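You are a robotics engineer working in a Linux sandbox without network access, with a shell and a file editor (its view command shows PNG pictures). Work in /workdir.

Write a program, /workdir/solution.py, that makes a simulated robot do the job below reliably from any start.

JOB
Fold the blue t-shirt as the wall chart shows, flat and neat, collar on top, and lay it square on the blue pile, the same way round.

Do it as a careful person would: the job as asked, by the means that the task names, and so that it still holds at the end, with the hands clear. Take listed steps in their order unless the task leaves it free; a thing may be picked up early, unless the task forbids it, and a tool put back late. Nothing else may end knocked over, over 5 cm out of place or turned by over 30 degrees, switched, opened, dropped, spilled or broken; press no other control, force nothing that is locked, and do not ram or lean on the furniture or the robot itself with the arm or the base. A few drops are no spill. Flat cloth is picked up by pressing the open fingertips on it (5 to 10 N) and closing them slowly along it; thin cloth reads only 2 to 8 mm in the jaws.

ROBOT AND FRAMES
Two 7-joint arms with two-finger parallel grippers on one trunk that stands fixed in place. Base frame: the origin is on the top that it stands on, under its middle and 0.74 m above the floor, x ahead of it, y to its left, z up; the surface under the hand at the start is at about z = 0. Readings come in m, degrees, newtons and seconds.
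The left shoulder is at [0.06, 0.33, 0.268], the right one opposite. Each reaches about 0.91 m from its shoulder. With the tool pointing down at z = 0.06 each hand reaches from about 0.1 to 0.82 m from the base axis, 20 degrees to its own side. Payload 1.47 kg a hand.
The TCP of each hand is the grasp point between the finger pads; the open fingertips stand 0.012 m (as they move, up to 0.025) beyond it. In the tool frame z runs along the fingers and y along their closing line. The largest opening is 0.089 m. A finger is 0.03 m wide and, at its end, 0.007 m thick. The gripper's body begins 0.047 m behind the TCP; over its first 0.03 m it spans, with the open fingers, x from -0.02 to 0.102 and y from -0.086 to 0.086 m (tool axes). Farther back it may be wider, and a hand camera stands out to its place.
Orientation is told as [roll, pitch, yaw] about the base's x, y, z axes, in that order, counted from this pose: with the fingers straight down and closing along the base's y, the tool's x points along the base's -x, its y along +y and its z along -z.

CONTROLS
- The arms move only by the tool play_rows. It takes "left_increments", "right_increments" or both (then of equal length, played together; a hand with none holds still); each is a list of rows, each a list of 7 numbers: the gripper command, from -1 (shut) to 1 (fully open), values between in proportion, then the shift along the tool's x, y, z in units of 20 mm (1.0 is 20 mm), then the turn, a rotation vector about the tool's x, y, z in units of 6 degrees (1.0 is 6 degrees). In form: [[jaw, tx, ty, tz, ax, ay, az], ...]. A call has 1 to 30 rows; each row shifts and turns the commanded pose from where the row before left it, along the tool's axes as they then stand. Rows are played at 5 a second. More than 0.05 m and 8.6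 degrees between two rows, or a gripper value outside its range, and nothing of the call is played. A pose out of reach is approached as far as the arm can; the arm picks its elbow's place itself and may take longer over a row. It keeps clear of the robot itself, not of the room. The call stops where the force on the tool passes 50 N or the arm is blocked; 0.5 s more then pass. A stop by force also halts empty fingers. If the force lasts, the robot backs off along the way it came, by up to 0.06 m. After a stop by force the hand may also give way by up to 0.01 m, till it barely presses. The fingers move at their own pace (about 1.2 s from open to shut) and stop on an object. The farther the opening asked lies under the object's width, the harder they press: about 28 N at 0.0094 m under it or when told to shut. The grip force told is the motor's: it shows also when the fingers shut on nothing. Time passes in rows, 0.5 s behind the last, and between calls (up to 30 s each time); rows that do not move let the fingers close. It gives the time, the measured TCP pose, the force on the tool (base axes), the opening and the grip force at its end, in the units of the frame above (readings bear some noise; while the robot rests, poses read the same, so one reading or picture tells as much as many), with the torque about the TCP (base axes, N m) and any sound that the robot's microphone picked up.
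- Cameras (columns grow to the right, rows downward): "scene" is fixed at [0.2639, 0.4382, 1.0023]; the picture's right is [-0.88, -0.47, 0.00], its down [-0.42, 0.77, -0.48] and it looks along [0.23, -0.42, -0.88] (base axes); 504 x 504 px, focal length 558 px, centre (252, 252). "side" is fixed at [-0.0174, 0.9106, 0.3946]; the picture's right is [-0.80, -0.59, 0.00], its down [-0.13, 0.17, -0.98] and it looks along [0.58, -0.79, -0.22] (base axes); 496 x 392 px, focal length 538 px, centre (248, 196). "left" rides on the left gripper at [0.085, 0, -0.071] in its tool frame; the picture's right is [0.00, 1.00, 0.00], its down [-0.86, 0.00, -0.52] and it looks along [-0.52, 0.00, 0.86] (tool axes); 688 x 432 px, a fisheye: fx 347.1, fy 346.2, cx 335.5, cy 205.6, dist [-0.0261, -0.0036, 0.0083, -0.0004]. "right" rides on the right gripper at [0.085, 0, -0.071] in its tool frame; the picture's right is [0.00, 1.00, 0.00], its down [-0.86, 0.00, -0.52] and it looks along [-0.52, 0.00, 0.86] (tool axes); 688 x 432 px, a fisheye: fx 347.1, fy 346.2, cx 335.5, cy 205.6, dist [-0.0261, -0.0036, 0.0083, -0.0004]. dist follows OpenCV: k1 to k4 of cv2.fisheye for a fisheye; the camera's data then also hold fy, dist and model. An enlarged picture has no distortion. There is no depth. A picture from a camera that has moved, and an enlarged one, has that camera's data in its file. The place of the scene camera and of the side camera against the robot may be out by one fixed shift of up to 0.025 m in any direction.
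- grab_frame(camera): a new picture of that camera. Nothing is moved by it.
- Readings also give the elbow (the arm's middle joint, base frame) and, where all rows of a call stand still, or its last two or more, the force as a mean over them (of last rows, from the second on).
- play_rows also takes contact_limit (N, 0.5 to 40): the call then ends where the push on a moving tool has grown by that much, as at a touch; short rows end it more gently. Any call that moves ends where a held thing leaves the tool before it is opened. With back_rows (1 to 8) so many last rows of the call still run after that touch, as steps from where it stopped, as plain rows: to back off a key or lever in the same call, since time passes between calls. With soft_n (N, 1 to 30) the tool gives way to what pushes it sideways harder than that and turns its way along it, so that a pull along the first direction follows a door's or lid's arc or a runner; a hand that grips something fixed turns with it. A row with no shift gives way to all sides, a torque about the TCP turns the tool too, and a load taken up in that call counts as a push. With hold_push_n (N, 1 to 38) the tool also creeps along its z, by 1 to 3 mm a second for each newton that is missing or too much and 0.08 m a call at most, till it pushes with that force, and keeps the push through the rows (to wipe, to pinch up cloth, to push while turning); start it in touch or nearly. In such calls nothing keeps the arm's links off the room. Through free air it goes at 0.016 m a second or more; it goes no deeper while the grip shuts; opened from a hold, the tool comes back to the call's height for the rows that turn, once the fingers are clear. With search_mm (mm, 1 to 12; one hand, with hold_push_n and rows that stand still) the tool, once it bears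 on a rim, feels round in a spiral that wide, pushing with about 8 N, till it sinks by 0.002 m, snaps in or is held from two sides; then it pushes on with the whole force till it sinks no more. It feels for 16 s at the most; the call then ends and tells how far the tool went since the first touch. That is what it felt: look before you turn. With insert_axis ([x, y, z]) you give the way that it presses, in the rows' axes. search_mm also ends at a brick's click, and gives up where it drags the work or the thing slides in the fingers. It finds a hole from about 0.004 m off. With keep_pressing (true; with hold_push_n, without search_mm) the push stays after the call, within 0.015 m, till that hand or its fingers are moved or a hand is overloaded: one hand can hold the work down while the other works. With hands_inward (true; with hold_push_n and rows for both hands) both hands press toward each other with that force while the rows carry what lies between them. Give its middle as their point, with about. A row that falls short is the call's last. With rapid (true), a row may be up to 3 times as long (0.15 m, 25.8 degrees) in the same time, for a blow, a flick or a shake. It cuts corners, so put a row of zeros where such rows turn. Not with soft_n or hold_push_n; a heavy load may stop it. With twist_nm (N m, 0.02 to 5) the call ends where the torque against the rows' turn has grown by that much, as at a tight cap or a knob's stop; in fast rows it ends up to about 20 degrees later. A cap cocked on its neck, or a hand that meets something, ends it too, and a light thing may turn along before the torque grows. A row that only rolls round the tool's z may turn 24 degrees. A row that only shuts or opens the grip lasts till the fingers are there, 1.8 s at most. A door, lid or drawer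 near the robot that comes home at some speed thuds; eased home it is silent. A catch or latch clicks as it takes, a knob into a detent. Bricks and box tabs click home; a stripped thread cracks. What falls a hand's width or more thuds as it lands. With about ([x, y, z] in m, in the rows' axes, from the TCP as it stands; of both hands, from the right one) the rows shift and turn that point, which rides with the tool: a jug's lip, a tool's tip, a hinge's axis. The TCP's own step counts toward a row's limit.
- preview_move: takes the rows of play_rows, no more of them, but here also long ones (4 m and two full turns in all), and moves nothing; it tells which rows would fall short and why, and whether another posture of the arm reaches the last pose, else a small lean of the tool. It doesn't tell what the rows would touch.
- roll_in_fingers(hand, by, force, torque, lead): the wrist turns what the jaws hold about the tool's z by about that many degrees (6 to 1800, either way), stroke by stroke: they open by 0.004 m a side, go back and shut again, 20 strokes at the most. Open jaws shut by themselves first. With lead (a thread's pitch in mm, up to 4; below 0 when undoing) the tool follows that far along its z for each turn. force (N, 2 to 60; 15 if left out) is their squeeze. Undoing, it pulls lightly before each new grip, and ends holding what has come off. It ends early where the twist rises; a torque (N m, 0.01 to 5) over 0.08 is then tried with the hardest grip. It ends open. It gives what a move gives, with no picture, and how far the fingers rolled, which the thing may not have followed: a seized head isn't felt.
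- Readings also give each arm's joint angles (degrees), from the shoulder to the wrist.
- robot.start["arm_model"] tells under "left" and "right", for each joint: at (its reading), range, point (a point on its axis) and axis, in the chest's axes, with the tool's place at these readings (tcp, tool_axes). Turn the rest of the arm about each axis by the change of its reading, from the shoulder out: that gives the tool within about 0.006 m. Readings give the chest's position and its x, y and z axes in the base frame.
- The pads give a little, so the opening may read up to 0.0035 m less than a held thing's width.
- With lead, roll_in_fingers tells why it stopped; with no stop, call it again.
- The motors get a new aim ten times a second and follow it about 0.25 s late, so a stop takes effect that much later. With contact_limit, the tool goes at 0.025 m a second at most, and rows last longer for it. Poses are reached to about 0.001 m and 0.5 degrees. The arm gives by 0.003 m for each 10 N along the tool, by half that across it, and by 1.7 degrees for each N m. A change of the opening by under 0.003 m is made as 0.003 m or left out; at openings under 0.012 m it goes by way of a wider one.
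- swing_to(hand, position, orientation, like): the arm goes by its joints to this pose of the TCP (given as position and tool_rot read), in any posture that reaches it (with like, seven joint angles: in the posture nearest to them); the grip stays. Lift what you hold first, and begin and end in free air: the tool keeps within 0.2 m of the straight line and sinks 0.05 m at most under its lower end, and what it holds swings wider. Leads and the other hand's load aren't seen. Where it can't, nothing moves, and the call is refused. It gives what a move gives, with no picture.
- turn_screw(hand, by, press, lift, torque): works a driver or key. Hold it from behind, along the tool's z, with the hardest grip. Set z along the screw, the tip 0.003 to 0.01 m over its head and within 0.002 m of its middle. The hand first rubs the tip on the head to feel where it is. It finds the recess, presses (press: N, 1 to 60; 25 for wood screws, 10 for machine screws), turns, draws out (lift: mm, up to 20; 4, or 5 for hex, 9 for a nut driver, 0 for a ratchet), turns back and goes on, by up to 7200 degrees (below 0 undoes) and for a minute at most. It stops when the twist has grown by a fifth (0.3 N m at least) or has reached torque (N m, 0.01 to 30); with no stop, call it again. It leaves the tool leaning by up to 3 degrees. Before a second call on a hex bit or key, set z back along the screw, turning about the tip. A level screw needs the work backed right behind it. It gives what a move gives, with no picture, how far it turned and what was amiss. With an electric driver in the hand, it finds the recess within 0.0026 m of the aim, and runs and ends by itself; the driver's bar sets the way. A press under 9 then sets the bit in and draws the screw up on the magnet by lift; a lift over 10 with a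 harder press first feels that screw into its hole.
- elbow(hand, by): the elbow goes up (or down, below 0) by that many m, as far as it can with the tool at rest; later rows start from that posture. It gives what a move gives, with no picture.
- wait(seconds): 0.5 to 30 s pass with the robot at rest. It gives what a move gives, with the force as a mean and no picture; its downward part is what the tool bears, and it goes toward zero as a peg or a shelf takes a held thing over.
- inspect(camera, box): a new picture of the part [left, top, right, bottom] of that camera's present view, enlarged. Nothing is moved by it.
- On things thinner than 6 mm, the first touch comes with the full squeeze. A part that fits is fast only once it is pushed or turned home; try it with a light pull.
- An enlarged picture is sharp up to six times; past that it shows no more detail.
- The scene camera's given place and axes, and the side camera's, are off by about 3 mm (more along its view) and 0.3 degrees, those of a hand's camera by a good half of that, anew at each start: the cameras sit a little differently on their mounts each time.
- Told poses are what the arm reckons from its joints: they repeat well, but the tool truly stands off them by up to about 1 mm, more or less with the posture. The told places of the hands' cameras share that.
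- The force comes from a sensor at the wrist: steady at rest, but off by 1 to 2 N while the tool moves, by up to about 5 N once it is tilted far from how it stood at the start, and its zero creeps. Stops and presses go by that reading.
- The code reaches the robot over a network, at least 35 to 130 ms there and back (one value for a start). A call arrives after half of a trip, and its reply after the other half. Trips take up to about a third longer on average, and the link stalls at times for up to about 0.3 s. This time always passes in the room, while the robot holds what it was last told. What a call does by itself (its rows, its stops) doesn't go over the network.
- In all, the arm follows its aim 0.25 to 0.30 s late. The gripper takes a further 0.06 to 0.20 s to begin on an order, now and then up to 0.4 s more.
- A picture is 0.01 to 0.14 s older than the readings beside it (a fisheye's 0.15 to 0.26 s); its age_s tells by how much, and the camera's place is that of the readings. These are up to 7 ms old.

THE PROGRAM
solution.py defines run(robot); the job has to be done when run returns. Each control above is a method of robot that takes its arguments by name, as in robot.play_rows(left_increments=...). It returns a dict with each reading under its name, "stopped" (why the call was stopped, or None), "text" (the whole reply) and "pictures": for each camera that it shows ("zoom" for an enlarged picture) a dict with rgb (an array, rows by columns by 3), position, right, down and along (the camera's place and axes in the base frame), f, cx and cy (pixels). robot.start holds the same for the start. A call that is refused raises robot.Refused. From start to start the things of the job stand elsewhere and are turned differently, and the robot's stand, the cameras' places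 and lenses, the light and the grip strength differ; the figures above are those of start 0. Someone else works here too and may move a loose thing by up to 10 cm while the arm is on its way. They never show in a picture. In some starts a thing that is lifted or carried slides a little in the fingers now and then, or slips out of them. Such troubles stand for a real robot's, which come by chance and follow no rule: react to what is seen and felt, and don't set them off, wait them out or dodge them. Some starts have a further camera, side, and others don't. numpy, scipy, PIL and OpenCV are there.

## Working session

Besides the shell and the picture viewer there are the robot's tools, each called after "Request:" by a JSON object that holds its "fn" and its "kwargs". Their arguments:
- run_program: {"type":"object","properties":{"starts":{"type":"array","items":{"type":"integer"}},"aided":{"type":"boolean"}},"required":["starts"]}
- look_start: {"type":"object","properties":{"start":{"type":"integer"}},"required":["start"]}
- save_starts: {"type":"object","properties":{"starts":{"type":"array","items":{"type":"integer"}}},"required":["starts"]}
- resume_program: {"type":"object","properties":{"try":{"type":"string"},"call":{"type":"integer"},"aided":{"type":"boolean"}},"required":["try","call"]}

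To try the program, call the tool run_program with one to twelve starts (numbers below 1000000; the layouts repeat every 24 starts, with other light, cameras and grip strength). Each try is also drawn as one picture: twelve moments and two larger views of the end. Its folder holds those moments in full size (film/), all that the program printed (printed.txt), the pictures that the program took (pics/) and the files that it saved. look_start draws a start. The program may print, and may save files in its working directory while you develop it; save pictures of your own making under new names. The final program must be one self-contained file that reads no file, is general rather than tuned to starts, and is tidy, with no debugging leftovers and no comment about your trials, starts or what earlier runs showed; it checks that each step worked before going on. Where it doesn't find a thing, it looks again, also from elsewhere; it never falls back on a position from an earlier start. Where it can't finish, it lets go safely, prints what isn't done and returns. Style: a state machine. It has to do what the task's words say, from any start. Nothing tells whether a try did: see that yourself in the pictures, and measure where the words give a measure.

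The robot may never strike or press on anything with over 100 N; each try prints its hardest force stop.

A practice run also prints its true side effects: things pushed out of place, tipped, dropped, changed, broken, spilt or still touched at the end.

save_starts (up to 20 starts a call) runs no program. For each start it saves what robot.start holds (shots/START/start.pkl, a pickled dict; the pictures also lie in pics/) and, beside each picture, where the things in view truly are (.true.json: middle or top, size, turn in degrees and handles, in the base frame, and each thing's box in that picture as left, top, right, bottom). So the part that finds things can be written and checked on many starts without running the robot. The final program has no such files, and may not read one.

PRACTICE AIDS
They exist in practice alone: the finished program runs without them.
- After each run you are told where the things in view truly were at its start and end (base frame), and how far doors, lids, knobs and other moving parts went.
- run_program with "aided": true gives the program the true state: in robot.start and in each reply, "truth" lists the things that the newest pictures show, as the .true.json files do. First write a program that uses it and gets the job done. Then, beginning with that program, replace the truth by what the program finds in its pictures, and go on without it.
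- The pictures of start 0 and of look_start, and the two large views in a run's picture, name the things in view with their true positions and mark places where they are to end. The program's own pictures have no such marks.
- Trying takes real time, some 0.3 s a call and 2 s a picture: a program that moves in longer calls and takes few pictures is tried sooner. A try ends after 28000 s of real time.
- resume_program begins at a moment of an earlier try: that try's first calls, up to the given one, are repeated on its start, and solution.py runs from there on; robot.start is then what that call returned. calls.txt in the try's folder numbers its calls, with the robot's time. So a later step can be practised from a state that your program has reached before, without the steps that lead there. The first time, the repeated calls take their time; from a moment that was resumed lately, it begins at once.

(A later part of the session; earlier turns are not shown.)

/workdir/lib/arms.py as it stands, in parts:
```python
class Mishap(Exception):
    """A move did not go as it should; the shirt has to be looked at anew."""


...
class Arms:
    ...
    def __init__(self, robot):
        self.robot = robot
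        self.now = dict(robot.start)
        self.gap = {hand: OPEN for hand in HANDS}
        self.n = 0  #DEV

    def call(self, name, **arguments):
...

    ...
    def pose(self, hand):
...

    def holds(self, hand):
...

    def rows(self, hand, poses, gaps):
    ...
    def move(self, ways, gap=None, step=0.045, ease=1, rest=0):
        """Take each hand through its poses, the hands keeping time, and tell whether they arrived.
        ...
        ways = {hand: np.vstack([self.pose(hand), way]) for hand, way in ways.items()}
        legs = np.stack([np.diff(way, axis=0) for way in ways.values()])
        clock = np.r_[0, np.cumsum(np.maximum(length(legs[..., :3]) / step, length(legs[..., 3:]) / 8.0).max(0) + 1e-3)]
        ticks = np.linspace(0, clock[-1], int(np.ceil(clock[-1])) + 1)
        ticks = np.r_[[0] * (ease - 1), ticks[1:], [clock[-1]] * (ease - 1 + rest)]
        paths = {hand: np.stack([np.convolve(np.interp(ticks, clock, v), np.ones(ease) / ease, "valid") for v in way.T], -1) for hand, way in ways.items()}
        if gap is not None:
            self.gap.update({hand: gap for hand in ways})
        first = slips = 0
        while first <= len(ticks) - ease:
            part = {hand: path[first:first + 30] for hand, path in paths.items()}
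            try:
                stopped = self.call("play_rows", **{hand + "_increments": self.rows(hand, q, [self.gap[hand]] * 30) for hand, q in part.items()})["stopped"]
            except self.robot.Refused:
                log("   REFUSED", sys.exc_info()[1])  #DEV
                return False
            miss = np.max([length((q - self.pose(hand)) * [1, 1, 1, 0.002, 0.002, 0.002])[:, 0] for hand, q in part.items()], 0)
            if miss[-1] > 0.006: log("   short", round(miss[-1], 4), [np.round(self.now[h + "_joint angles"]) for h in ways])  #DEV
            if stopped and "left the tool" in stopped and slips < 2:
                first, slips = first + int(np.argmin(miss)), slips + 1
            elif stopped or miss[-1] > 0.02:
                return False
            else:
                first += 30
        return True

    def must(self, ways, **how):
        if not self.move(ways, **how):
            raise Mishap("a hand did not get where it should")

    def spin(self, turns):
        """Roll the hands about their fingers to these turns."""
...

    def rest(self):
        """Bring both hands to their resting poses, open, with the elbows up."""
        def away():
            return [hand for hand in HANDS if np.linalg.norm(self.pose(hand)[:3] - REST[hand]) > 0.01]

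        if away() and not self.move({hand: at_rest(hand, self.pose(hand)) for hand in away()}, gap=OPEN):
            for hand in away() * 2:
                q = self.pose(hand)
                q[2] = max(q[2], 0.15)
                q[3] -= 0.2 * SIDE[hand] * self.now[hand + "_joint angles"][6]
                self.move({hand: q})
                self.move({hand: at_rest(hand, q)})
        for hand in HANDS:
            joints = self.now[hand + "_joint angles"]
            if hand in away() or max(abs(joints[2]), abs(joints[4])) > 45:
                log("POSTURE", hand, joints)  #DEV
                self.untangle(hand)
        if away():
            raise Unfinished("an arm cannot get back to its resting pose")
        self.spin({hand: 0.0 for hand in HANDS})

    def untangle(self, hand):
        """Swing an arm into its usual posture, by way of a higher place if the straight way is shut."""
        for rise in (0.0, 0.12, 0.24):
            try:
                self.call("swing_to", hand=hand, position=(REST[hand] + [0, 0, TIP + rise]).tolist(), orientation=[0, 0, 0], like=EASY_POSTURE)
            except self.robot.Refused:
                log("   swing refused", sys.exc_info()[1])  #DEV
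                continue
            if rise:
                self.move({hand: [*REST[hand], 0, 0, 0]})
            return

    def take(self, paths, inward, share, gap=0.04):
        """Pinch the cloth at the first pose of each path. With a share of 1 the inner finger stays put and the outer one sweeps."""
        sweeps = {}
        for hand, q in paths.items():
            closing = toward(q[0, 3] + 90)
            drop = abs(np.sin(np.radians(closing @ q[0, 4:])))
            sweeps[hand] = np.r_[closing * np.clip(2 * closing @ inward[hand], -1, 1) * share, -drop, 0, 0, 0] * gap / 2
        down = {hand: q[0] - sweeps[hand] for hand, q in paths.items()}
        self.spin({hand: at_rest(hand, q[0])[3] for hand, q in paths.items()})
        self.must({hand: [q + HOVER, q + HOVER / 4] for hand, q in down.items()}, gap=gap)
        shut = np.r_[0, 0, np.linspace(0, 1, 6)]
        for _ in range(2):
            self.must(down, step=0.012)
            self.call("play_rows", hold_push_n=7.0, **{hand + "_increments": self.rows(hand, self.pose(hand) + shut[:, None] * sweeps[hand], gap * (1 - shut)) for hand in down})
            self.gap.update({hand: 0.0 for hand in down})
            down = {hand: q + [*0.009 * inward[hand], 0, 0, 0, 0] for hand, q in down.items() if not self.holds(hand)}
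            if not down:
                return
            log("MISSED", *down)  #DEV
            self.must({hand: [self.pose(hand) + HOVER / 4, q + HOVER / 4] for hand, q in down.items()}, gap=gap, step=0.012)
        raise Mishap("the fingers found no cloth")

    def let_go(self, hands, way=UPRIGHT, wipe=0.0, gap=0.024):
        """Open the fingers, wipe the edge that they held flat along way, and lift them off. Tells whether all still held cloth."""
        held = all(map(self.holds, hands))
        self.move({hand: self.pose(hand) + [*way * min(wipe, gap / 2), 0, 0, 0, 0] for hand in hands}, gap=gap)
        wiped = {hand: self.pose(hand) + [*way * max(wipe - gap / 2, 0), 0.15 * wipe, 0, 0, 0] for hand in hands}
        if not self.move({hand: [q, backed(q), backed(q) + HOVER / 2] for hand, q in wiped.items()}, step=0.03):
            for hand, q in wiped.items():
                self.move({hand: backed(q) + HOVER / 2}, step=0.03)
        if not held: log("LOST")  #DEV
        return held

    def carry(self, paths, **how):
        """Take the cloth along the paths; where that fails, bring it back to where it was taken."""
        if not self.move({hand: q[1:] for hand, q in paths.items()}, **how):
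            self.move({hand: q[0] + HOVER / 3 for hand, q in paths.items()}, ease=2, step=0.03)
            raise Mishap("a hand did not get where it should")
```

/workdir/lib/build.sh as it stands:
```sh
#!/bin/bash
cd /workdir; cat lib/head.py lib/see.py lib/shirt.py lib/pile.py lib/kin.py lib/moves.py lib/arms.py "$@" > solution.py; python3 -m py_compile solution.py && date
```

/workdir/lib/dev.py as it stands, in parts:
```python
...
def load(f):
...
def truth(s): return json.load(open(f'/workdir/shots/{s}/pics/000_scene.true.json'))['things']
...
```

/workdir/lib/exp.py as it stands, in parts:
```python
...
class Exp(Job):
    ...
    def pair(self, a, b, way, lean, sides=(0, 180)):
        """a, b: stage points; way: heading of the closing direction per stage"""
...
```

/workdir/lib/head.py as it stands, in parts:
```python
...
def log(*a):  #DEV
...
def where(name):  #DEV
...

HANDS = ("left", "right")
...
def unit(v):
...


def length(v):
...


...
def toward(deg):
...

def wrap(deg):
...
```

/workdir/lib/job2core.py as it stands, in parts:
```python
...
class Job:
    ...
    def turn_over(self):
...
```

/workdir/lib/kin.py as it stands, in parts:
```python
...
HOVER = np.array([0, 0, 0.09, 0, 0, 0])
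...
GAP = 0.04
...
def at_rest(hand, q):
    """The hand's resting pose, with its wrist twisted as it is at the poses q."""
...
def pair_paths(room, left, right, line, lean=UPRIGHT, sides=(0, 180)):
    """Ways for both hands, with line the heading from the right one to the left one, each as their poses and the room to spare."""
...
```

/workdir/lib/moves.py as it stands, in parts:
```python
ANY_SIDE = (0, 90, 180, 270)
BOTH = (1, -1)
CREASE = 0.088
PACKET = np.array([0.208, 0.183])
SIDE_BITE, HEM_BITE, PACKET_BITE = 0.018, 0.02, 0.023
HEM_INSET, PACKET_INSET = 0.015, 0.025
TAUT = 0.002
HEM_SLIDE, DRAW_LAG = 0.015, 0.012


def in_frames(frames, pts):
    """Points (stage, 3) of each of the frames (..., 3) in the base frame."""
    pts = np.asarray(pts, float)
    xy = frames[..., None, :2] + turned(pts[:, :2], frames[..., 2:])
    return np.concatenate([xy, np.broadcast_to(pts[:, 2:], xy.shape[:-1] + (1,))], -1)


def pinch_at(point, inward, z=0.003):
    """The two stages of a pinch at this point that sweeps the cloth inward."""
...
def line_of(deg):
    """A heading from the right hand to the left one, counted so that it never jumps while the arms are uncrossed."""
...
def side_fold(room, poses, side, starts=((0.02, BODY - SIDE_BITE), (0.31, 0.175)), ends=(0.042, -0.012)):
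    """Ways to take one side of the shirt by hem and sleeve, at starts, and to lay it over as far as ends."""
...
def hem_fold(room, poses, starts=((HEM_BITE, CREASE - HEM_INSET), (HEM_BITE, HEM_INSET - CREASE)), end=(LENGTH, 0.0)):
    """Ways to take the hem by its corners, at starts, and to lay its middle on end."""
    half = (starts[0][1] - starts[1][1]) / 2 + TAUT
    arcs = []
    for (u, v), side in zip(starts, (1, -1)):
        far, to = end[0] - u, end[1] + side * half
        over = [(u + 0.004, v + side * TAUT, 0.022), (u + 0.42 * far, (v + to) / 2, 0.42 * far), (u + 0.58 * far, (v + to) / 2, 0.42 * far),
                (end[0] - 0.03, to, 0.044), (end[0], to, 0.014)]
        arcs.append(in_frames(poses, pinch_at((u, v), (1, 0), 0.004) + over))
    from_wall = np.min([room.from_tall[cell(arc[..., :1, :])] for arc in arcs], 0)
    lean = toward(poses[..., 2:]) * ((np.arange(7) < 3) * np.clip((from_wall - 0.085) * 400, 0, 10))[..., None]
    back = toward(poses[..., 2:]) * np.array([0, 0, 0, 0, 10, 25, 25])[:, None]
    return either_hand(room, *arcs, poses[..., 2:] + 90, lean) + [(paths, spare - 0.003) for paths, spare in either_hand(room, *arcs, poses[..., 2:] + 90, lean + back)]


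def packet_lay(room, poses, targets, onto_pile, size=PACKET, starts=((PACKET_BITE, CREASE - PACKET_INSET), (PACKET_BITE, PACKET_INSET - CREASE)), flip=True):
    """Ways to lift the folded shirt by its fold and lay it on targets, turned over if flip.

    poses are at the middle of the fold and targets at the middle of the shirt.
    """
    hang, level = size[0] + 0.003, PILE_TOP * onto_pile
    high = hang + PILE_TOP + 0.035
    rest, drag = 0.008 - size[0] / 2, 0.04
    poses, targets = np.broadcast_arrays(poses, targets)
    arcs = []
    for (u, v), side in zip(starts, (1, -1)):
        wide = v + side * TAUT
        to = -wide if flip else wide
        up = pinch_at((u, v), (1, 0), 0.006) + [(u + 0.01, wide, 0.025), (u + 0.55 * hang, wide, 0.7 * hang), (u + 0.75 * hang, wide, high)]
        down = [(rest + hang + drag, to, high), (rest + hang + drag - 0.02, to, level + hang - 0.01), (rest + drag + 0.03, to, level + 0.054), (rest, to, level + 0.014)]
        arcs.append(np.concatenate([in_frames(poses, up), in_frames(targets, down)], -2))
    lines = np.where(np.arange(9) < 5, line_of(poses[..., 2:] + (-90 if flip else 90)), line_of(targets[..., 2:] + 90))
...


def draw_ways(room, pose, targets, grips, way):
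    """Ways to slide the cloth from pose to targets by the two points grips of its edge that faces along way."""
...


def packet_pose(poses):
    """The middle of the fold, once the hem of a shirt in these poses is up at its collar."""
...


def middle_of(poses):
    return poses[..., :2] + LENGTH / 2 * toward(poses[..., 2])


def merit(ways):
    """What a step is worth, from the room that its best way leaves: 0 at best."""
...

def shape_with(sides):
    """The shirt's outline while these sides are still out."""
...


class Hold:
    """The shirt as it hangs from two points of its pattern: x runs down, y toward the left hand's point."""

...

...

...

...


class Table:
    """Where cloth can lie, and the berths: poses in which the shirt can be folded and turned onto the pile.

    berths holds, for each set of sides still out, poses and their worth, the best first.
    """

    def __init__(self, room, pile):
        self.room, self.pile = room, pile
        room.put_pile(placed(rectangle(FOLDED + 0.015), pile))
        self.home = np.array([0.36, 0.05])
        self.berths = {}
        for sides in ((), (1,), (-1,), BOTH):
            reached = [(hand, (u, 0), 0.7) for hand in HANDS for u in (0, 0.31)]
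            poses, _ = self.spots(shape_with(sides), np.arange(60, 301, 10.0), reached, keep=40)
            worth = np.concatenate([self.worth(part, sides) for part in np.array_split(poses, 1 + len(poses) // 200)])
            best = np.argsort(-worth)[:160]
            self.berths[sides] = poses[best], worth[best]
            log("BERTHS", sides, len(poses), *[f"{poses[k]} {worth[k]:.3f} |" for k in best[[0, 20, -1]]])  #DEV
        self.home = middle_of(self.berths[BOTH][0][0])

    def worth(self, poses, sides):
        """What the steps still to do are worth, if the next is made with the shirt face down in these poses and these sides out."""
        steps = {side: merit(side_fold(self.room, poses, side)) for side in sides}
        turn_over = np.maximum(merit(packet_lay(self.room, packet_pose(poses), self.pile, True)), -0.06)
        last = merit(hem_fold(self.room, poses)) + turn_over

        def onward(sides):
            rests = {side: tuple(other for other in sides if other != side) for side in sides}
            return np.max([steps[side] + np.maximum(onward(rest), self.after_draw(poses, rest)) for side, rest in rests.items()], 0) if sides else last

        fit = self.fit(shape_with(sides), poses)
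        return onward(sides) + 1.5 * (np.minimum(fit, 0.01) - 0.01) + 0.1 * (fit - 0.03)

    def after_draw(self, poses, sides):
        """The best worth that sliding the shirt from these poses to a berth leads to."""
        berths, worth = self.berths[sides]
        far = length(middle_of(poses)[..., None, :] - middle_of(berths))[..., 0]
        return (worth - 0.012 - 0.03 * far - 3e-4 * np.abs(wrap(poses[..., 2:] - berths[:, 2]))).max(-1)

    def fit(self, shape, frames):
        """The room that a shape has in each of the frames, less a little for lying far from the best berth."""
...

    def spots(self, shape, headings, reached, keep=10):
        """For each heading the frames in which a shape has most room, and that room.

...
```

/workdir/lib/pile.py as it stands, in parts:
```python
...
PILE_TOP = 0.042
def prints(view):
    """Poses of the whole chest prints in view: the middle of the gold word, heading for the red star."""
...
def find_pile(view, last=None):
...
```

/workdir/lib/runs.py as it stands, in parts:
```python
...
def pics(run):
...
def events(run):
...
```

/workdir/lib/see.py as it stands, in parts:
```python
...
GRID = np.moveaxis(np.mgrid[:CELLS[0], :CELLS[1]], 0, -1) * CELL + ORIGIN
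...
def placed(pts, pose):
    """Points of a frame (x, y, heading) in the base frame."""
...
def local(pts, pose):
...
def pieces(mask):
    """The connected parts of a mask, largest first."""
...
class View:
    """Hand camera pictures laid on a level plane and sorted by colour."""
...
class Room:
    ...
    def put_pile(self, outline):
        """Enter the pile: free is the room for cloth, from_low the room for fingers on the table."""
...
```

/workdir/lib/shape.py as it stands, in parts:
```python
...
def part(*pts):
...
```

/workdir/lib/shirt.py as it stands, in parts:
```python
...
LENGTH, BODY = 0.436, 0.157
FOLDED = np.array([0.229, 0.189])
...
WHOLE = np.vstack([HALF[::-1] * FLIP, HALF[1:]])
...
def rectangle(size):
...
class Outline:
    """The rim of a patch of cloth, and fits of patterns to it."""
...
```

```bash
cd /workdir && python3 - <<'E'
s=open('lib/moves.py').read()
def rep(a,b):
    global s
    assert s.count(a)==1,a
    s=s.replace(a,b)
a=s.index('ANY_SIDE'); b=s.index('def in_frames')
s='''ANY_SIDE = (0, 90, 180, 270)
HEM_FOLD = 0
ALL_FOLDS = (1, -1, HEM_FOLD)
CREASE = 0.088
PACKET = np.array([0.208, 0.183])
FOLD_AT = 0.243
SIDE_BITE, HEM_BITE, PACKET_BITE = 0.018, 0.022, 0.023
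HEM_INSET, PACKET_INSET = 0.015, 0.025
TAUT = 0.002
DRAW_LAG = 0.012


'''+s[b:]
rep("np.clip((from_wall - 0.085) * 400, 0, 10)","np.clip((from_wall - 0.08) * 400, 0, 7)")
a=s.index('def packet_lay'); b=s.index('def draw_ways')
s=s[:a]+'''def turn_over(room, poses, pile, size=PACKET, starts=[(FOLD_AT + PACKET_BITE, side * (CREASE - PACKET_INSET)) for side in (1, -1)]):
    """Ways to lift the folded shirt by its fold, at starts, and to lay it face up on the pile, drawing it a little toward the fold."""
    hang = size[0] + 0.003
    high = hang + PILE_TOP + 0.035
    rest, drag = 0.008 - size[0] / 2, 0.04
    poses, pile = np.broadcast_arrays(poses, pile)
    arcs = []
    for (u, v), side in zip(starts, (1, -1)):
        wide = v + side * TAUT
        up = pinch_at((u, v), (1, 0), 0.006) + [(u + 0.01, wide, 0.025), (u + 0.55 * hang, wide, 0.7 * hang), (u + 0.75 * hang, wide, high)]
        down = [(rest + hang + drag, -wide, high), (rest + hang + drag - 0.02, -wide, PILE_TOP + hang - 0.01),
                (rest + drag + 0.03, -wide, PILE_TOP + 0.054), (rest, -wide, PILE_TOP + 0.014)]
        arcs.append(np.concatenate([in_frames(poses, up), in_frames(pile, down)], -2))
    lines = np.where(np.arange(9) < 5, line_of(poses[..., 2:] - 90), line_of(pile[..., 2:] + 90))
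    return pair_paths(room, *arcs[::-1], lines)


'''+s[b:]
a=s.index('def packet_pose'); b=s.index('def middle_of')
s=s[:a]+s[b:]
a=s.index('def shape_with'); b=s.index('class Hold')
s=s[:a]+'''def without(folds, fold):
    return tuple(other for other in folds if other != fold)


def shape_with(folds):
    """The shirt's outline while these folds are still to be made: a side (1 is along its y, -1 against it) or the hem."""
    if not folds:
        return rectangle(PACKET) + [FOLD_AT + PACKET[0] / 2, 0]
    return np.clip(WHOLE, [0, -0.205 if -1 in folds else -CREASE], [LENGTH, 0.205 if 1 in folds else CREASE])


'''+s[b:]
a=s.index('class Table'); b=s.index('    def fit(self')
s=s[:a]+'''class Table:
    """Where cloth can lie, and the berths: poses in which the shirt can be folded and turned onto the pile.

    berths holds, for each set of folds still to be made, poses and their worth, the best first.
    """

    def __init__(self, room, pile):
        self.room, self.pile = room, pile
        room.put_pile(placed(rectangle(FOLDED + 0.015), pile))
        self.home = np.array([0.36, 0.05])
        self.berths = {}
        for folds in ((), (HEM_FOLD,), (1, HEM_FOLD), (-1, HEM_FOLD), ALL_FOLDS):
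            reached = [(hand, (u, 0), 0.7) for hand in HANDS for u in (shape_with(folds)[:, 0].min(), 0.31)]
            poses, _ = self.spots(shape_with(folds), np.arange(60, 301, 10.0), reached, keep=40)
            worth = np.concatenate([self.worth(part, folds) for part in np.array_split(poses, 1 + len(poses) // 200)])
            best = np.argsort(-worth)[:160]
            self.berths[folds] = poses[best], worth[best]
            log("BERTHS", folds, len(poses), *[f"{poses[k]} {worth[k]:.3f} |" for k in best[[0, 20, -1]]])  #DEV
        self.home = middle_of(self.berths[ALL_FOLDS][0][0])

    def worth(self, poses, folds):
        """What the steps still to do are worth, 0 at best, if the next one is made with the shirt face down in these poses."""
        merits = {fold: merit(side_fold(self.room, poses, fold) if fold != HEM_FOLD else hem_fold(self.room, poses)) for fold in folds}
        last = merit(turn_over(self.room, poses, self.pile))

        def onward(folds):
            if not folds:
                return last
            rests = {fold: without(folds, fold) for fold in without(folds, HEM_FOLD) or folds}
            return np.max([merits[fold] + np.maximum(onward(rest), self.after_draw(poses, rest)) for fold, rest in rests.items()], 0)

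        fit = self.fit(shape_with(folds), poses)
        return onward(folds) + 1.5 * (np.minimum(fit, 0.01) - 0.01) + 0.1 * (fit - 0.03)

    def after_draw(self, poses, folds):
        """The best worth that sliding the shirt from these poses to a berth leads to."""
        berths, worth = self.berths[folds]
        far = length(middle_of(poses)[..., None, :] - middle_of(berths))[..., 0]
        return (worth - (0.012 if folds else 0.03) - 0.03 * far - 3e-4 * np.abs(wrap(poses[..., 2:] - berths[:, 2]))).max(-1)

'''+s[b:]
open('lib/moves.py','w').write(s)

s=open('lib/arms.py').read()
rep('''    """A move did not go as it should; the shirt has to be looked at anew."""''','''    """A move did not go as it should; the shirt has to be looked at anew. It tells the hands at fault and where they had landed."""''')
rep('''        self.n = 0  #DEV''','''        self.landings, self.at_fault = {}, []
        self.n = 0  #DEV''')
rep('''        first = slips = 0
''','''        first = slips = 0
        self.at_fault = list(ways)
''')
rep('''            miss = np.max([length((q - self.pose(hand)) * [1, 1, 1, 0.002, 0.002, 0.002])[:, 0] for hand, q in part.items()], 0)
''','''            misses = {hand: length((q - self.pose(hand)) * [1, 1, 1, 0.002, 0.002, 0.002])[:, 0] for hand, q in part.items()}
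            miss = np.max(list(misses.values()), 0)
''')
rep('''            elif stopped or miss[-1] > 0.02:
''','''            elif stopped or miss[-1] > 0.02:
                self.at_fault = [hand for hand in ways if f"({hand} hand)" in (stopped or "")] or [max(ways, key=lambda hand: misses[hand][-1])]
''')
rep('''    def must(self, ways, **how):
        if not self.move(ways, **how):
            raise Mishap("a hand did not get where it should")
''','''    def mishap(self, hands):
        return Mishap(*((hand, self.landings[hand]) for hand in hands))

    def must(self, ways, **how):
        if not self.move(ways, **how):
            raise self.mishap(self.at_fault)
''')
rep("max(abs(joints[2]), abs(joints[4])) > 45","max(abs(joints[2]), abs(joints[4])) > 80")
rep("orientation=[0, 0, 0]","orientation=[0, 0, 180]")
a=s.index('    def take('); b=s.index('    def let_go')
s=s[:a]+'''    def take(self, paths, sink=0.0):
        """Land the open fingers at the first pose of each path, press on the cloth, up to sink lower, and shut them on the way to the second."""
        self.landings = {hand: q[0] for hand, q in paths.items()}
        pinches = {hand: q[:2].copy() for hand, q in paths.items()}
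        for q in pinches.values():
            q[0, 2] += abs(np.sin(np.radians(toward(q[0, 3] + 90) @ q[0, 4:]))) * GAP / 2
        self.spin({hand: at_rest(hand, q[0])[3] for hand, q in pinches.items()})
        self.must({hand: [q[0] + HOVER, q[0] + HOVER / 4] for hand, q in pinches.items()}, gap=GAP)
        shut = np.linspace(0, 1, 6)
        for _ in range(2):
            self.must({hand: q[0] for hand, q in pinches.items()}, step=0.012)
            shares = np.r_[np.zeros(2 + int(sink / 0.0025)), shut]
            self.call("play_rows", hold_push_n=7.0, **{hand + "_increments": self.rows(hand, self.pose(hand) + shares[:, None] * (q[1] - q[0]), GAP * (1 - shares))
                                                       for hand, q in pinches.items()})
            self.gap.update({hand: 0.0 for hand in pinches})
            pinches = {hand: q + [*0.009 * unit(q[1, :2] - q[0, :2]), 0, 0, 0, 0] for hand, q in pinches.items() if not self.holds(hand)}
            if not pinches:
                return
            log("MISSED", *pinches)  #DEV
            self.must({hand: [self.pose(hand) + HOVER / 4, q[0] + HOVER / 4] for hand, q in pinches.items()}, gap=GAP, step=0.012)
        raise self.mishap(pinches)

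'''+s[b:]
a=s.index('    def carry(')
s=s[:a]+'''    def carry(self, paths, stages=slice(2, None), **how):
        """Take the cloth through these stages of the paths; where that fails, bring it back to where it was taken."""
        if not self.move({hand: q[stages] for hand, q in paths.items()}, **how):
            mishap = self.mishap(self.at_fault)
            self.move({hand: q[1] + HOVER / 3 for hand, q in paths.items()}, ease=2, step=0.03)
            raise mishap


'''
open('lib/arms.py','w').write(s)
E
grep -h "stopped" runs/016*/log.txt | cut -d' ' -f4-22 | cut -c1-130 | sed 's/row [0-9]*/row N/' | sort | uniq -c | sort -rn | head -20; grep -h ONPILE runs/016*/log.txt; python3 - <<'E'
from lib.runs import *
for s in (24,29,34,43,33,42,39,28,32,45):
    run=f'016_start{s}'; P=pics(run); pair=[load(f) for _,f in P[2:4]]
    v=View(pair,PILE_TOP+0.016); pile=find_pile(View(pair,PILE_TOP-0.002),events(run)[0]['pile'])
    p=[p for p in prints(v) if np.linalg.norm(p[:2]-pile[:2])<.1]
    rim=local(Outline(pieces(v.cloth&(length(GRID-pile[:2])[...,0]<0.25))[0]).pts,pile)
    T=[t for t in truth(s%24) if 'folded' in t['name']]
    print(s,pile,local(T[0]['centre'][:2],pile),T[0]['yaw']+90,local(T[1]['centre'][:2],pile),T[1]['yaw']+90,rim.min(0),rim.max(0),pair[1]['position'])
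E
```

```text
      5 lay/take stopped in row N (right hand): the force on the tool passed its limit at 50 N (the
      5 lay/take stopped in row N (left hand): the held thing left the tool; the commanded pose is now the
      3 lay/take stopped in row N (left hand): the force on the tool passed its limit at 50 N (the
      1 survey/spin stopped in row N (left hand): the force on the tool passed its limit at 62 N (the
      1 rest/untangle stopped (left hand): the arm was blocked (forearm on something outside); the commanded pos | l [0.244 0.172
      1 recover/let_go stopped in row N (left hand): the force on the tool passed its limit at 50 N (the
      1 recover/let_go stopped in row N (left hand): the arm was blocked; the commanded pose is now the measured 
      1 pictures/rest stopped in row N (left hand): the arm was blocked; the commanded pose is now the measured 
      1 pictures/rest stopped in row N (left hand): the arm was blocked (forearm on something outside); the comm | l
      1 lay_packet/carry stopped in row N (right hand): the force on the tool passed its limit at 54 N (the
      1 lay_packet/carry stopped in row N (left hand): the force on the tool passed its limit at 55 N (the
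      1 lay/carry stopped in row N (left hand): the arm was blocked (forearm on something outside); the com | l
      1 fold_side/take stopped in row N (right hand): the force on the tool passed its limit at 50 N (the
      1 fold_hem/take stopped in row N (left hand): the arm was blocked (hand on something outside); the comman | l
      1 fold_hem/let_go stopped in row N (left hand): the arm was blocked (arm near the other arm); the commanded 
ONPILE [array([ 0.009, -0.008, -4.262])] [-0.103 -0.113] [0.126 0.099]
ONPILE [array([-0.004, -0.024, -5.884])] [-0.112 -0.122] [0.125 0.11 ]
ONPILE [array([-0.02 ,  0.006, -0.616])] [-0.115 -0.091] [0.125 0.141]
ONPILE [array([-0.022,  0.001,  0.099])] [-0.111 -0.1  ] [0.124 0.146]
ONPILE [array([-0.001, -0.013, -5.869])] [-0.107 -0.109] [0.13  0.091]
24 [  0.412  -0.091 -30.809] [0.004 0.001] -31.0 [0.01  0.007] -34.0 [-0.234 -0.09 ] [0.103 0.218] [0.3392, -0.1798, 0.5594]
29 [ 0.37  -0.228 11.532] [-0.002 -0.   ] 12.0 [0.011 0.009] 10.0 [-0.104 -0.081] [0.102 0.09 ] [0.3407, -0.1792, 0.5595]
34 [  0.284  -0.122 -29.801] [-0.    -0.002] -30.0 [0.005 0.004] -33.0 [-0.1   -0.085] [0.11  0.086] [0.3377, -0.1812, 0.5582]
43 [ 0.255 -0.096  5.978] [-0.001  0.002] 6.0 [0.011 0.009] 3.0 [-0.101 -0.089] [0.111 0.083] [0.3401, -0.1816, 0.5597]
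33 [ 0.35  -0.252 21.664] [0.003 0.   ] 22.0 [0.013 0.005] 19.0 [-0.102 -0.08 ] [0.108 0.092] [0.3402, -0.1513, 0.5594]
42 [ 0.273 -0.268  5.84 ] [-0.    -0.001] 6.0 [0.013 0.007] 3.0 [-0.1   -0.079] [0.109 0.093] [0.3403, -0.1515, 0.5598]
39 [ 0.309 -0.094  9.391] [-0.001  0.001] 9.0 [0.012 0.01 ] 6.0 [-0.103 -0.089] [0.105 0.083] [0.3405, -0.18, 0.5587]
28 [ 0.266 -0.101  3.824] [-0.001 -0.001] 4.0 [0.012 0.004] 1.0 [-0.102 -0.09 ] [0.111 0.084] [0.3405, -0.1794, 0.5586]
32 [ 0.232  0.021 24.202] [ 0.002 -0.001] 24.0 [0.011 0.002] 22.0 [-0.104 -0.099] [0.105 0.078] [0.3389, -0.1797, 0.5591]
45 [  0.288  -0.092 -14.133] [ 0.002 -0.001] -15.0 [0.011 0.002] -17.0 [-0.1   -0.088] [0.11  0.084] [0.3416, -0.1793, 0.5595]
```

```bash
cd /workdir; wc -l lib/*.py; cat lib/head.py lib/see.py
```

```text
   187 lib/arms.py
   108 lib/base.py
    29 lib/cam.py
    34 lib/dev.py
    37 lib/e15.py
    32 lib/e17.py
   207 lib/exp.py
    57 lib/head.py
   418 lib/job1.py
   444 lib/job2.py
   423 lib/job2core.py
   506 lib/job3.py
   174 lib/kin.py
    60 lib/mock.py
    13 lib/mont.py
   219 lib/moves.py
    41 lib/pile.py
    34 lib/runs.py
     3 lib/s.py
   111 lib/see.py
    89 lib/shape.py
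   111 lib/shirt.py
    34 lib/vis.py
  3371 total
import sys, time  #DEV

import cv2
import numpy as np
from scipy import ndimage
from scipy.spatial.transform import Rotation as Rot
np.set_printoptions(precision=3, suppress=True, linewidth=200); T0 = time.time()  #DEV
def log(*a):  #DEV
    with open("log.txt", "a") as f: print(*a, file=f)  #DEV
def where(name):  #DEV
    f = sys._getframe(2); names = []  #DEV
    while f and f.f_code.co_name != "run" and len(names) < 4: names.append(f.f_code.co_name); f = f.f_back  #DEV
    return "/".join([n for n in names if n not in ("move", "must")][:2][::-1])  #DEV

HANDS = ("left", "right")
SIDE = {"left": 1.0, "right": -1.0}
SHOULDER = {hand: np.array([0.06, 0.33 * SIDE[hand], 0.268]) for hand in HANDS}
BASE_RADIUS, MAST_RADIUS = 0.066, 0.05
OPEN = 0.0888
TIP = 0.025
CAMERA_ON_HAND = np.array([0.085, 0.0, -0.071 - TIP])


def unit(v):
    return np.asarray(v, float) / max(np.linalg.norm(v), 1e-9)


def length(v):
    return np.linalg.norm(v, axis=-1, keepdims=True)


def heading(v):
    return float(np.degrees(np.arctan2(v[1], v[0])))


def toward(deg):
    return np.stack([np.cos(np.radians(deg)), np.sin(np.radians(deg))], -1)


def wrap(deg):
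    return (deg + 180.0) % 360.0 - 180.0


def tool_axes(turn, lean):
    return (Rot.from_rotvec([lean[1], -lean[0], 0.0], degrees=True) * Rot.from_euler("z", turn, degrees=True)).as_matrix() @ np.diag([1.0, -1.0, -1.0])


def project(camera, points):
    """Pixels of points in a hand camera's fisheye picture; far outside it for those out of sight."""
    q = (points - np.asarray(camera["position"])) @ np.array([camera["right"], camera["down"], camera["along"]], float).T
    r = np.hypot(q[..., 0], q[..., 1])
    angle = np.arctan2(r, q[..., 2])
    scale = angle * np.polyval([*camera["dist"][::-1], 1.0], angle**2) / np.maximum(r, 1e-9)
    scale = np.where(angle < 1.0, scale, 1e3)
    return np.stack([camera["cx"] + camera["f"] * q[..., 0] * scale, camera["cy"] + camera["fy"] * q[..., 1] * scale], -1)


CELL = 0.002
ORIGIN = np.array([0.0, -0.55])
CELLS = (430, 650)
GRID = np.moveaxis(np.mgrid[:CELLS[0], :CELLS[1]], 0, -1) * CELL + ORIGIN
FINGER_ROW = 246


def cell(p):
    ij = np.rint((np.asarray(p)[..., :2] - ORIGIN) / CELL).astype(int)
    return np.clip(ij[..., 0], 0, CELLS[0] - 1), np.clip(ij[..., 1], 0, CELLS[1] - 1)


def turned(pts, deg):
    c, s = np.cos(np.radians(deg)), np.sin(np.radians(deg))
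    pts = np.asarray(pts, float)
    return np.stack([pts[..., 0] * c - pts[..., 1] * s, pts[..., 0] * s + pts[..., 1] * c], -1)


def placed(pts, pose):
    """Points of a frame (x, y, heading) in the base frame."""
    return turned(pts, pose[2]) + np.asarray(pose[:2])


def local(pts, pose):
    return turned(np.asarray(pts) - np.asarray(pose[:2]), -pose[2])


def distance_to(mask):
    return cv2.distanceTransform((~mask).astype(np.uint8), cv2.DIST_L2, 5) * CELL


def signed_distance(mask):
    return distance_to(mask) - distance_to(~mask)


def grown(mask, by):
    return distance_to(mask) <= by


def shrunk(mask, by):
    return distance_to(~mask) > by


def pieces(mask):
    """The connected parts of a mask, largest first."""
    _, labels, stats, _ = cv2.connectedComponentsWithStats(mask.astype(np.uint8))
    return [labels == k + 1 for k in np.argsort(-stats[1:, 4])[:12]]


def area(mask):
    return float(mask.sum()) * CELL**2


class View:
    """Hand camera pictures laid on a level plane and sorted by colour."""

    def __init__(self, pictures, z=0.003):
        self.pictures = pictures
        self.rgb = np.zeros((*CELLS, 3), np.float32)
        best = np.zeros(CELLS)
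        for c in pictures:
            uv = project(c, np.dstack([GRID, np.full(CELLS, z)])).astype(np.float32)
            room = np.minimum(np.minimum(uv[..., 1] - 2, FINGER_ROW - uv[..., 1]), np.minimum(uv[..., 0], c["rgb"].shape[1] - uv[..., 0]) - 2)
            top = cv2.remap(np.ascontiguousarray(c["rgb"]), uv[..., 0], uv[..., 1], cv2.INTER_LINEAR)
            self.rgb[room > best] = top[room > best]
            best = np.maximum(best, room)
        self.seen = best > 0
        r, g, b = np.moveaxis(cv2.GaussianBlur(self.rgb, (0, 0), 0.6), -1, 0)
        navy = cv2.morphologyEx(((b > 1.35 * g + 2) & (b > 1.6 * r + 2)).astype(np.uint8), cv2.MORPH_CLOSE, np.ones((3, 3))) > 0
        core = shrunk(navy, 0.006)
        around = distance_to(core)
        warm, green, light = np.log((r + 4) / (b + 4)), np.log((g + 4) / np.sqrt((r + 4) * (b + 4))), np.log(g + 4)
        ring = self.seen & (around > 0.025) & (around < 0.08) & (GRID[..., 0] > 0.12)
        warm, green, light = (v - np.median(v[ring if ring.any() else self.seen]) for v in (warm, green, light))
        navy &= grown((warm < -1.0) & (light < -0.9), 0.005)
        gold = (warm > 0.33) & (green > 0.06) & (light > -0.9) & (around < 0.045)
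        self.cloth = ndimage.binary_opening(ndimage.binary_fill_holes(ndimage.binary_closing(navy | gold, iterations=2)))
        self.gold = gold & self.cloth
        self.red = (r > 1.7 * g + 15) & self.cloth
        self.ink = self.cloth & ~navy & shrunk(self.cloth, 0.005) | self.gold
        warm, green = (cv2.GaussianBlur(v, (0, 0), 1.3) for v in (warm, green))
        glare = np.maximum((self.rgb[..., 0] - 190) / 400, np.clip(0.6 * (light - 0.1), 0, 0.07))
        self.bare = self.seen & (warm > -0.11 - glare) & (warm < 0.28) & (np.abs(green) < 0.07) & (light > -1.1)


class Room:
    """Distances to what stands round the work, and the lean that keeps a hand off the tall things."""

    def __init__(self, bare, blue):
        floor = bare | grown(blue, 0.014)
        floor = cv2.morphologyEx(floor.astype(np.uint8), cv2.MORPH_CLOSE, np.ones((2, 2))) > 0
        floor = pieces(shrunk(floor, 0.004))[0]
        taken = grown(shrunk(~grown(floor, 0.004), 0.003), 0.003)
        from_base = np.min([length(GRID - SHOULDER[hand][:2])[..., 0] - BASE_RADIUS for hand in HANDS] + [length(GRID)[..., 0] - MAST_RADIUS], 0)
        off_robot = (GRID[..., 0] > 0.08) & (from_base > 0.045)
        tall = np.any([piece for piece in pieces(taken) if area(piece) > 0.03], 0) & off_robot
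        inside = np.pad(np.ones(np.subtract(CELLS, 2), bool), 1)
        self.from_tall = signed_distance(tall)
        self.from_loose = signed_distance(taken & ~tall & off_robot | ~inside & (GRID[..., 0] > 0.03))
        self.from_any = np.minimum(signed_distance(taken | (from_base < 0) | (GRID[..., 0] < 0.03)), self.from_loose - 0.025)
        slope = np.stack(np.gradient(ndimage.gaussian_filter(self.from_tall, 5), CELL), -1)
        self.shy = -slope * np.clip((0.1 - self.from_tall) * 400, 0, 28)[..., None]
        self.from_low = self.free = None
        self.barred = []

    def put_pile(self, outline):
        """Enter the pile: free is the room for cloth, from_low the room for fingers on the table."""
        from_pile = signed_distance(filled(outline))
        self.free, self.from_low = np.minimum(self.from_any, from_pile), np.minimum(self.from_loose, from_pile)
```

```bash
cd /workdir; cat lib/shirt.py lib/pile.py
```

```text
FLIP = np.array([1, -1])
LENGTH, BODY = 0.436, 0.157
FOLDED = np.array([0.229, 0.189])
HEM, ARMPIT, CUFF, SLEEVE, SEAM = np.array([(0, BODY), (0.255, 0.16), (0.243, 0.196), (0.321, 0.246), (0.393, 0.139)])
HALF = np.array([(0, 0), HEM, ARMPIT, CUFF, SLEEVE, (0.36, 0.195), SEAM, (0.422, 0.066), (LENGTH, 0.052), (0.425, 0.03), (0.421, 0)])
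WHOLE = np.vstack([HALF[::-1] * FLIP, HALF[1:]])
WORD = np.array([0.282, 0.0])


def resample(pts, step, closed=False):
    pts = np.vstack([pts, pts[:1]]) if closed else np.asarray(pts)
    s = np.r_[0, np.cumsum(np.linalg.norm(np.diff(pts, axis=0), axis=1))]
    t = np.linspace(0, s[-1], int(s[-1] / step) + 1, endpoint=not closed)
    return np.stack([np.interp(t, s, pts[:, k]) for k in (0, 1)], -1)


def normals(pts, span):
    """Outward normals of a closed rim that runs anticlockwise."""
    d = np.roll(pts, -span, 0) - np.roll(pts, span, 0)
    return turned(d / (length(d) + 1e-12), -90)


def filled(polygon):
    mask = np.zeros(CELLS, np.uint8)
    cv2.fillPoly(mask, [np.rint((np.asarray(polygon) - ORIGIN) / CELL).astype(np.int32)[:, ::-1]], 1)
    return mask > 0


def rectangle(size):
    return np.array([(-1, -1), (1, -1), (1, 1), (-1, 1)]) * np.asarray(size) / 2


class Pattern:
    """The rim of a flat shape, in its own frame."""

    def __init__(self, polygon):
        self.polygon = np.asarray(polygon, float)[::-1] if cv2.contourArea(np.float32(polygon), True) < 0 else np.asarray(polygon, float)
        self.pts = resample(self.polygon, 0.008, closed=True)
        self.normal = normals(self.pts, 1)
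        self.outside = distance_to(filled(self.polygon + [0.2, 0.1]))

    def beyond(self, pts):
        return self.outside[cell(pts + [0.2, 0.1])]


class Outline:
    """The rim of a patch of cloth, and fits of patterns to it."""

    def __init__(self, mask):
        self.mask = mask
        rim = max(cv2.findContours(mask.astype(np.uint8), cv2.RETR_EXTERNAL, cv2.CHAIN_APPROX_NONE)[0], key=len)[:, 0, ::-1]
        rim = ndimage.gaussian_filter1d(rim * CELL + ORIGIN, 1.0, axis=0, mode="wrap")
        if cv2.contourArea(np.float32(rim), True) < 0:
            rim = rim[::-1]
        self.pts = resample(rim, CELL, closed=True)
        self.normal = normals(self.pts, 4)
        self.pts += self.normal * CELL / 2
        index = np.full(CELLS, -1)
        index[cell(self.pts)] = np.arange(len(self.pts))
        self.nearest = index[tuple(ndimage.distance_transform_edt(index < 0, return_distances=False, return_indices=True))]
        self.area = area(mask)
        self.middle = GRID[mask].mean(0)
        self.inside = GRID[::8, ::8][mask[::8, ::8]]

    def gaps(self, pts, nrm):
        k = self.nearest[cell(pts)]
        return k, np.linalg.norm(self.pts[k] - pts, axis=-1), np.sum(self.normal[k] * nrm, -1)

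    def match(self, pattern, poses, slack=0.009):
        """How well each point of a pattern's rim lies on this rim, from 0 to 1."""
        poses = np.asarray(poses)[..., None, :]
        _, d, agree = self.gaps(turned(pattern.pts, poses[..., 2]) + poses[..., :2], turned(pattern.normal, poses[..., 2]))
        return np.clip((agree - 0.6) / 0.3, 0, 1) / (1 + (d / slack) ** 3)

    def score(self, pattern, poses, slack=0.009):
        poses = np.asarray(poses)
        spill = pattern.beyond(turned(self.inside - poses[..., None, :2], -poses[..., 2:]))
        return self.match(pattern, poses, slack).mean(-1) - np.minimum(spill / 0.03, 1).mean(-1)

    def settle(self, pattern, pose, part=slice(None)):
        """Slide a pattern, or a part of it, from pose onto the rim."""
        pose = np.array(pose, float)
        for reach in (0.025, 0.02, 0.015, 0.012, 0.01, 0.01):
            p, n = placed(pattern.pts[part], pose), turned(pattern.normal[part], pose[2])
            k, d, agree = self.gaps(p, n)
            w = (agree > 0.75) / (1 + (d / reach) ** 2) ** 2
            mid = p.mean(0)
            J = np.column_stack([n, np.sum(turned(p - mid, 90) * n, 1)])
            x = np.linalg.solve(J.T @ (J * w[:, None]) + np.diag([0.1, 0.1, 0.001]), J.T @ (w * np.sum((self.pts[k] - p) * n, 1)))
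            pose = np.array([*(mid + turned(pose[:2] - mid, np.degrees(x[2])) + x[:2]), wrap(pose[2] + np.degrees(x[2]))])
        return pose

    def find(self, pattern):
        """Fits of a pattern anywhere on the rim, as score and pose, the best first."""
        p, n = self.pts[::5], self.normal[::5]
        a, m = pattern.pts[::9], pattern.normal[::9]
        turn = np.degrees(np.arctan2(n[:, 1], n[:, 0])[:, None] - np.arctan2(m[:, 1], m[:, 0])).ravel()
        poses = np.c_[np.repeat(p, len(a), 0) - turned(np.tile(a, (len(p), 1)), turn), turn]
        poses = poses[pattern.beyond(turned(self.middle - poses[:, :2], -poses[:, 2])) == 0]
        poses = poses[np.argsort(-self.score(pattern, poses, 0.016))]
        fits = []
        while len(poses) and len(fits) < 10:
            pose = self.settle(pattern, poses[0])
            fits.append((float(self.score(pattern, pose)), pose))
            poses = poses[(np.abs(wrap(poses[:, 2] - poses[0, 2])) > 12) | (length(poses[:, :2] - poses[0, :2])[:, 0] > 0.05)]
        return sorted(fits, key=lambda fit: -fit[0])


SHIRT = Pattern(WHOLE[1:])


PRINT_ON_PILE = np.array([-0.037, 0.004])
WORD_SLANT = 1.5
PILE_TOP = 0.042


def prints(view):
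    """Poses of the whole chest prints in view: the middle of the gold word, heading for the red star."""
    found = []
    for piece in pieces(grown(view.gold, 0.008)):
        word = GRID[piece & view.gold]
        if not 0.0017 < len(word) * CELL**2 < 0.0042:
            continue
        middle = word.mean(0)
        star = GRID[view.red]
        star = star[np.abs(length(star - middle)[:, 0] - 0.042) < 0.016]
        if len(star) > 30:
            short = np.linalg.eigh(np.cov(word.T))[1][:, 0]
            found.append(np.array([*middle, heading(short * np.sign(short @ (star.mean(0) - middle))) - WORD_SLANT]))
    return found


def find_pile(view, last=None):
    best = None
    for pose in prints(view):
        pose[:2] = placed(-PRINT_ON_PILE, pose)
        inside, around = (filled(placed(rectangle(FOLDED + more), pose)) for more in (-0.03, 0.09))
        score = view.cloth[inside].mean() - view.cloth[around & ~grown(inside, 0.035)].mean()
        if last is not None:
            score += 1 - np.linalg.norm(pose[:2] - last[:2]) / 0.12
        if score > 0.6 and (best is None or score > best[0]):
            best = score, pose
    return last if best is None else best[1]


def shadow_of(pose, eye):
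    """The cells of a view from eye that the pile hides."""
    foot = placed(rectangle(FOLDED + 0.026), pose)
    top = eye[:2] + (foot - eye[:2]) * eye[2] / (eye[2] - PILE_TOP)
    return filled(cv2.convexHull(np.vstack([foot, top]).astype(np.float32))[:, 0])
```

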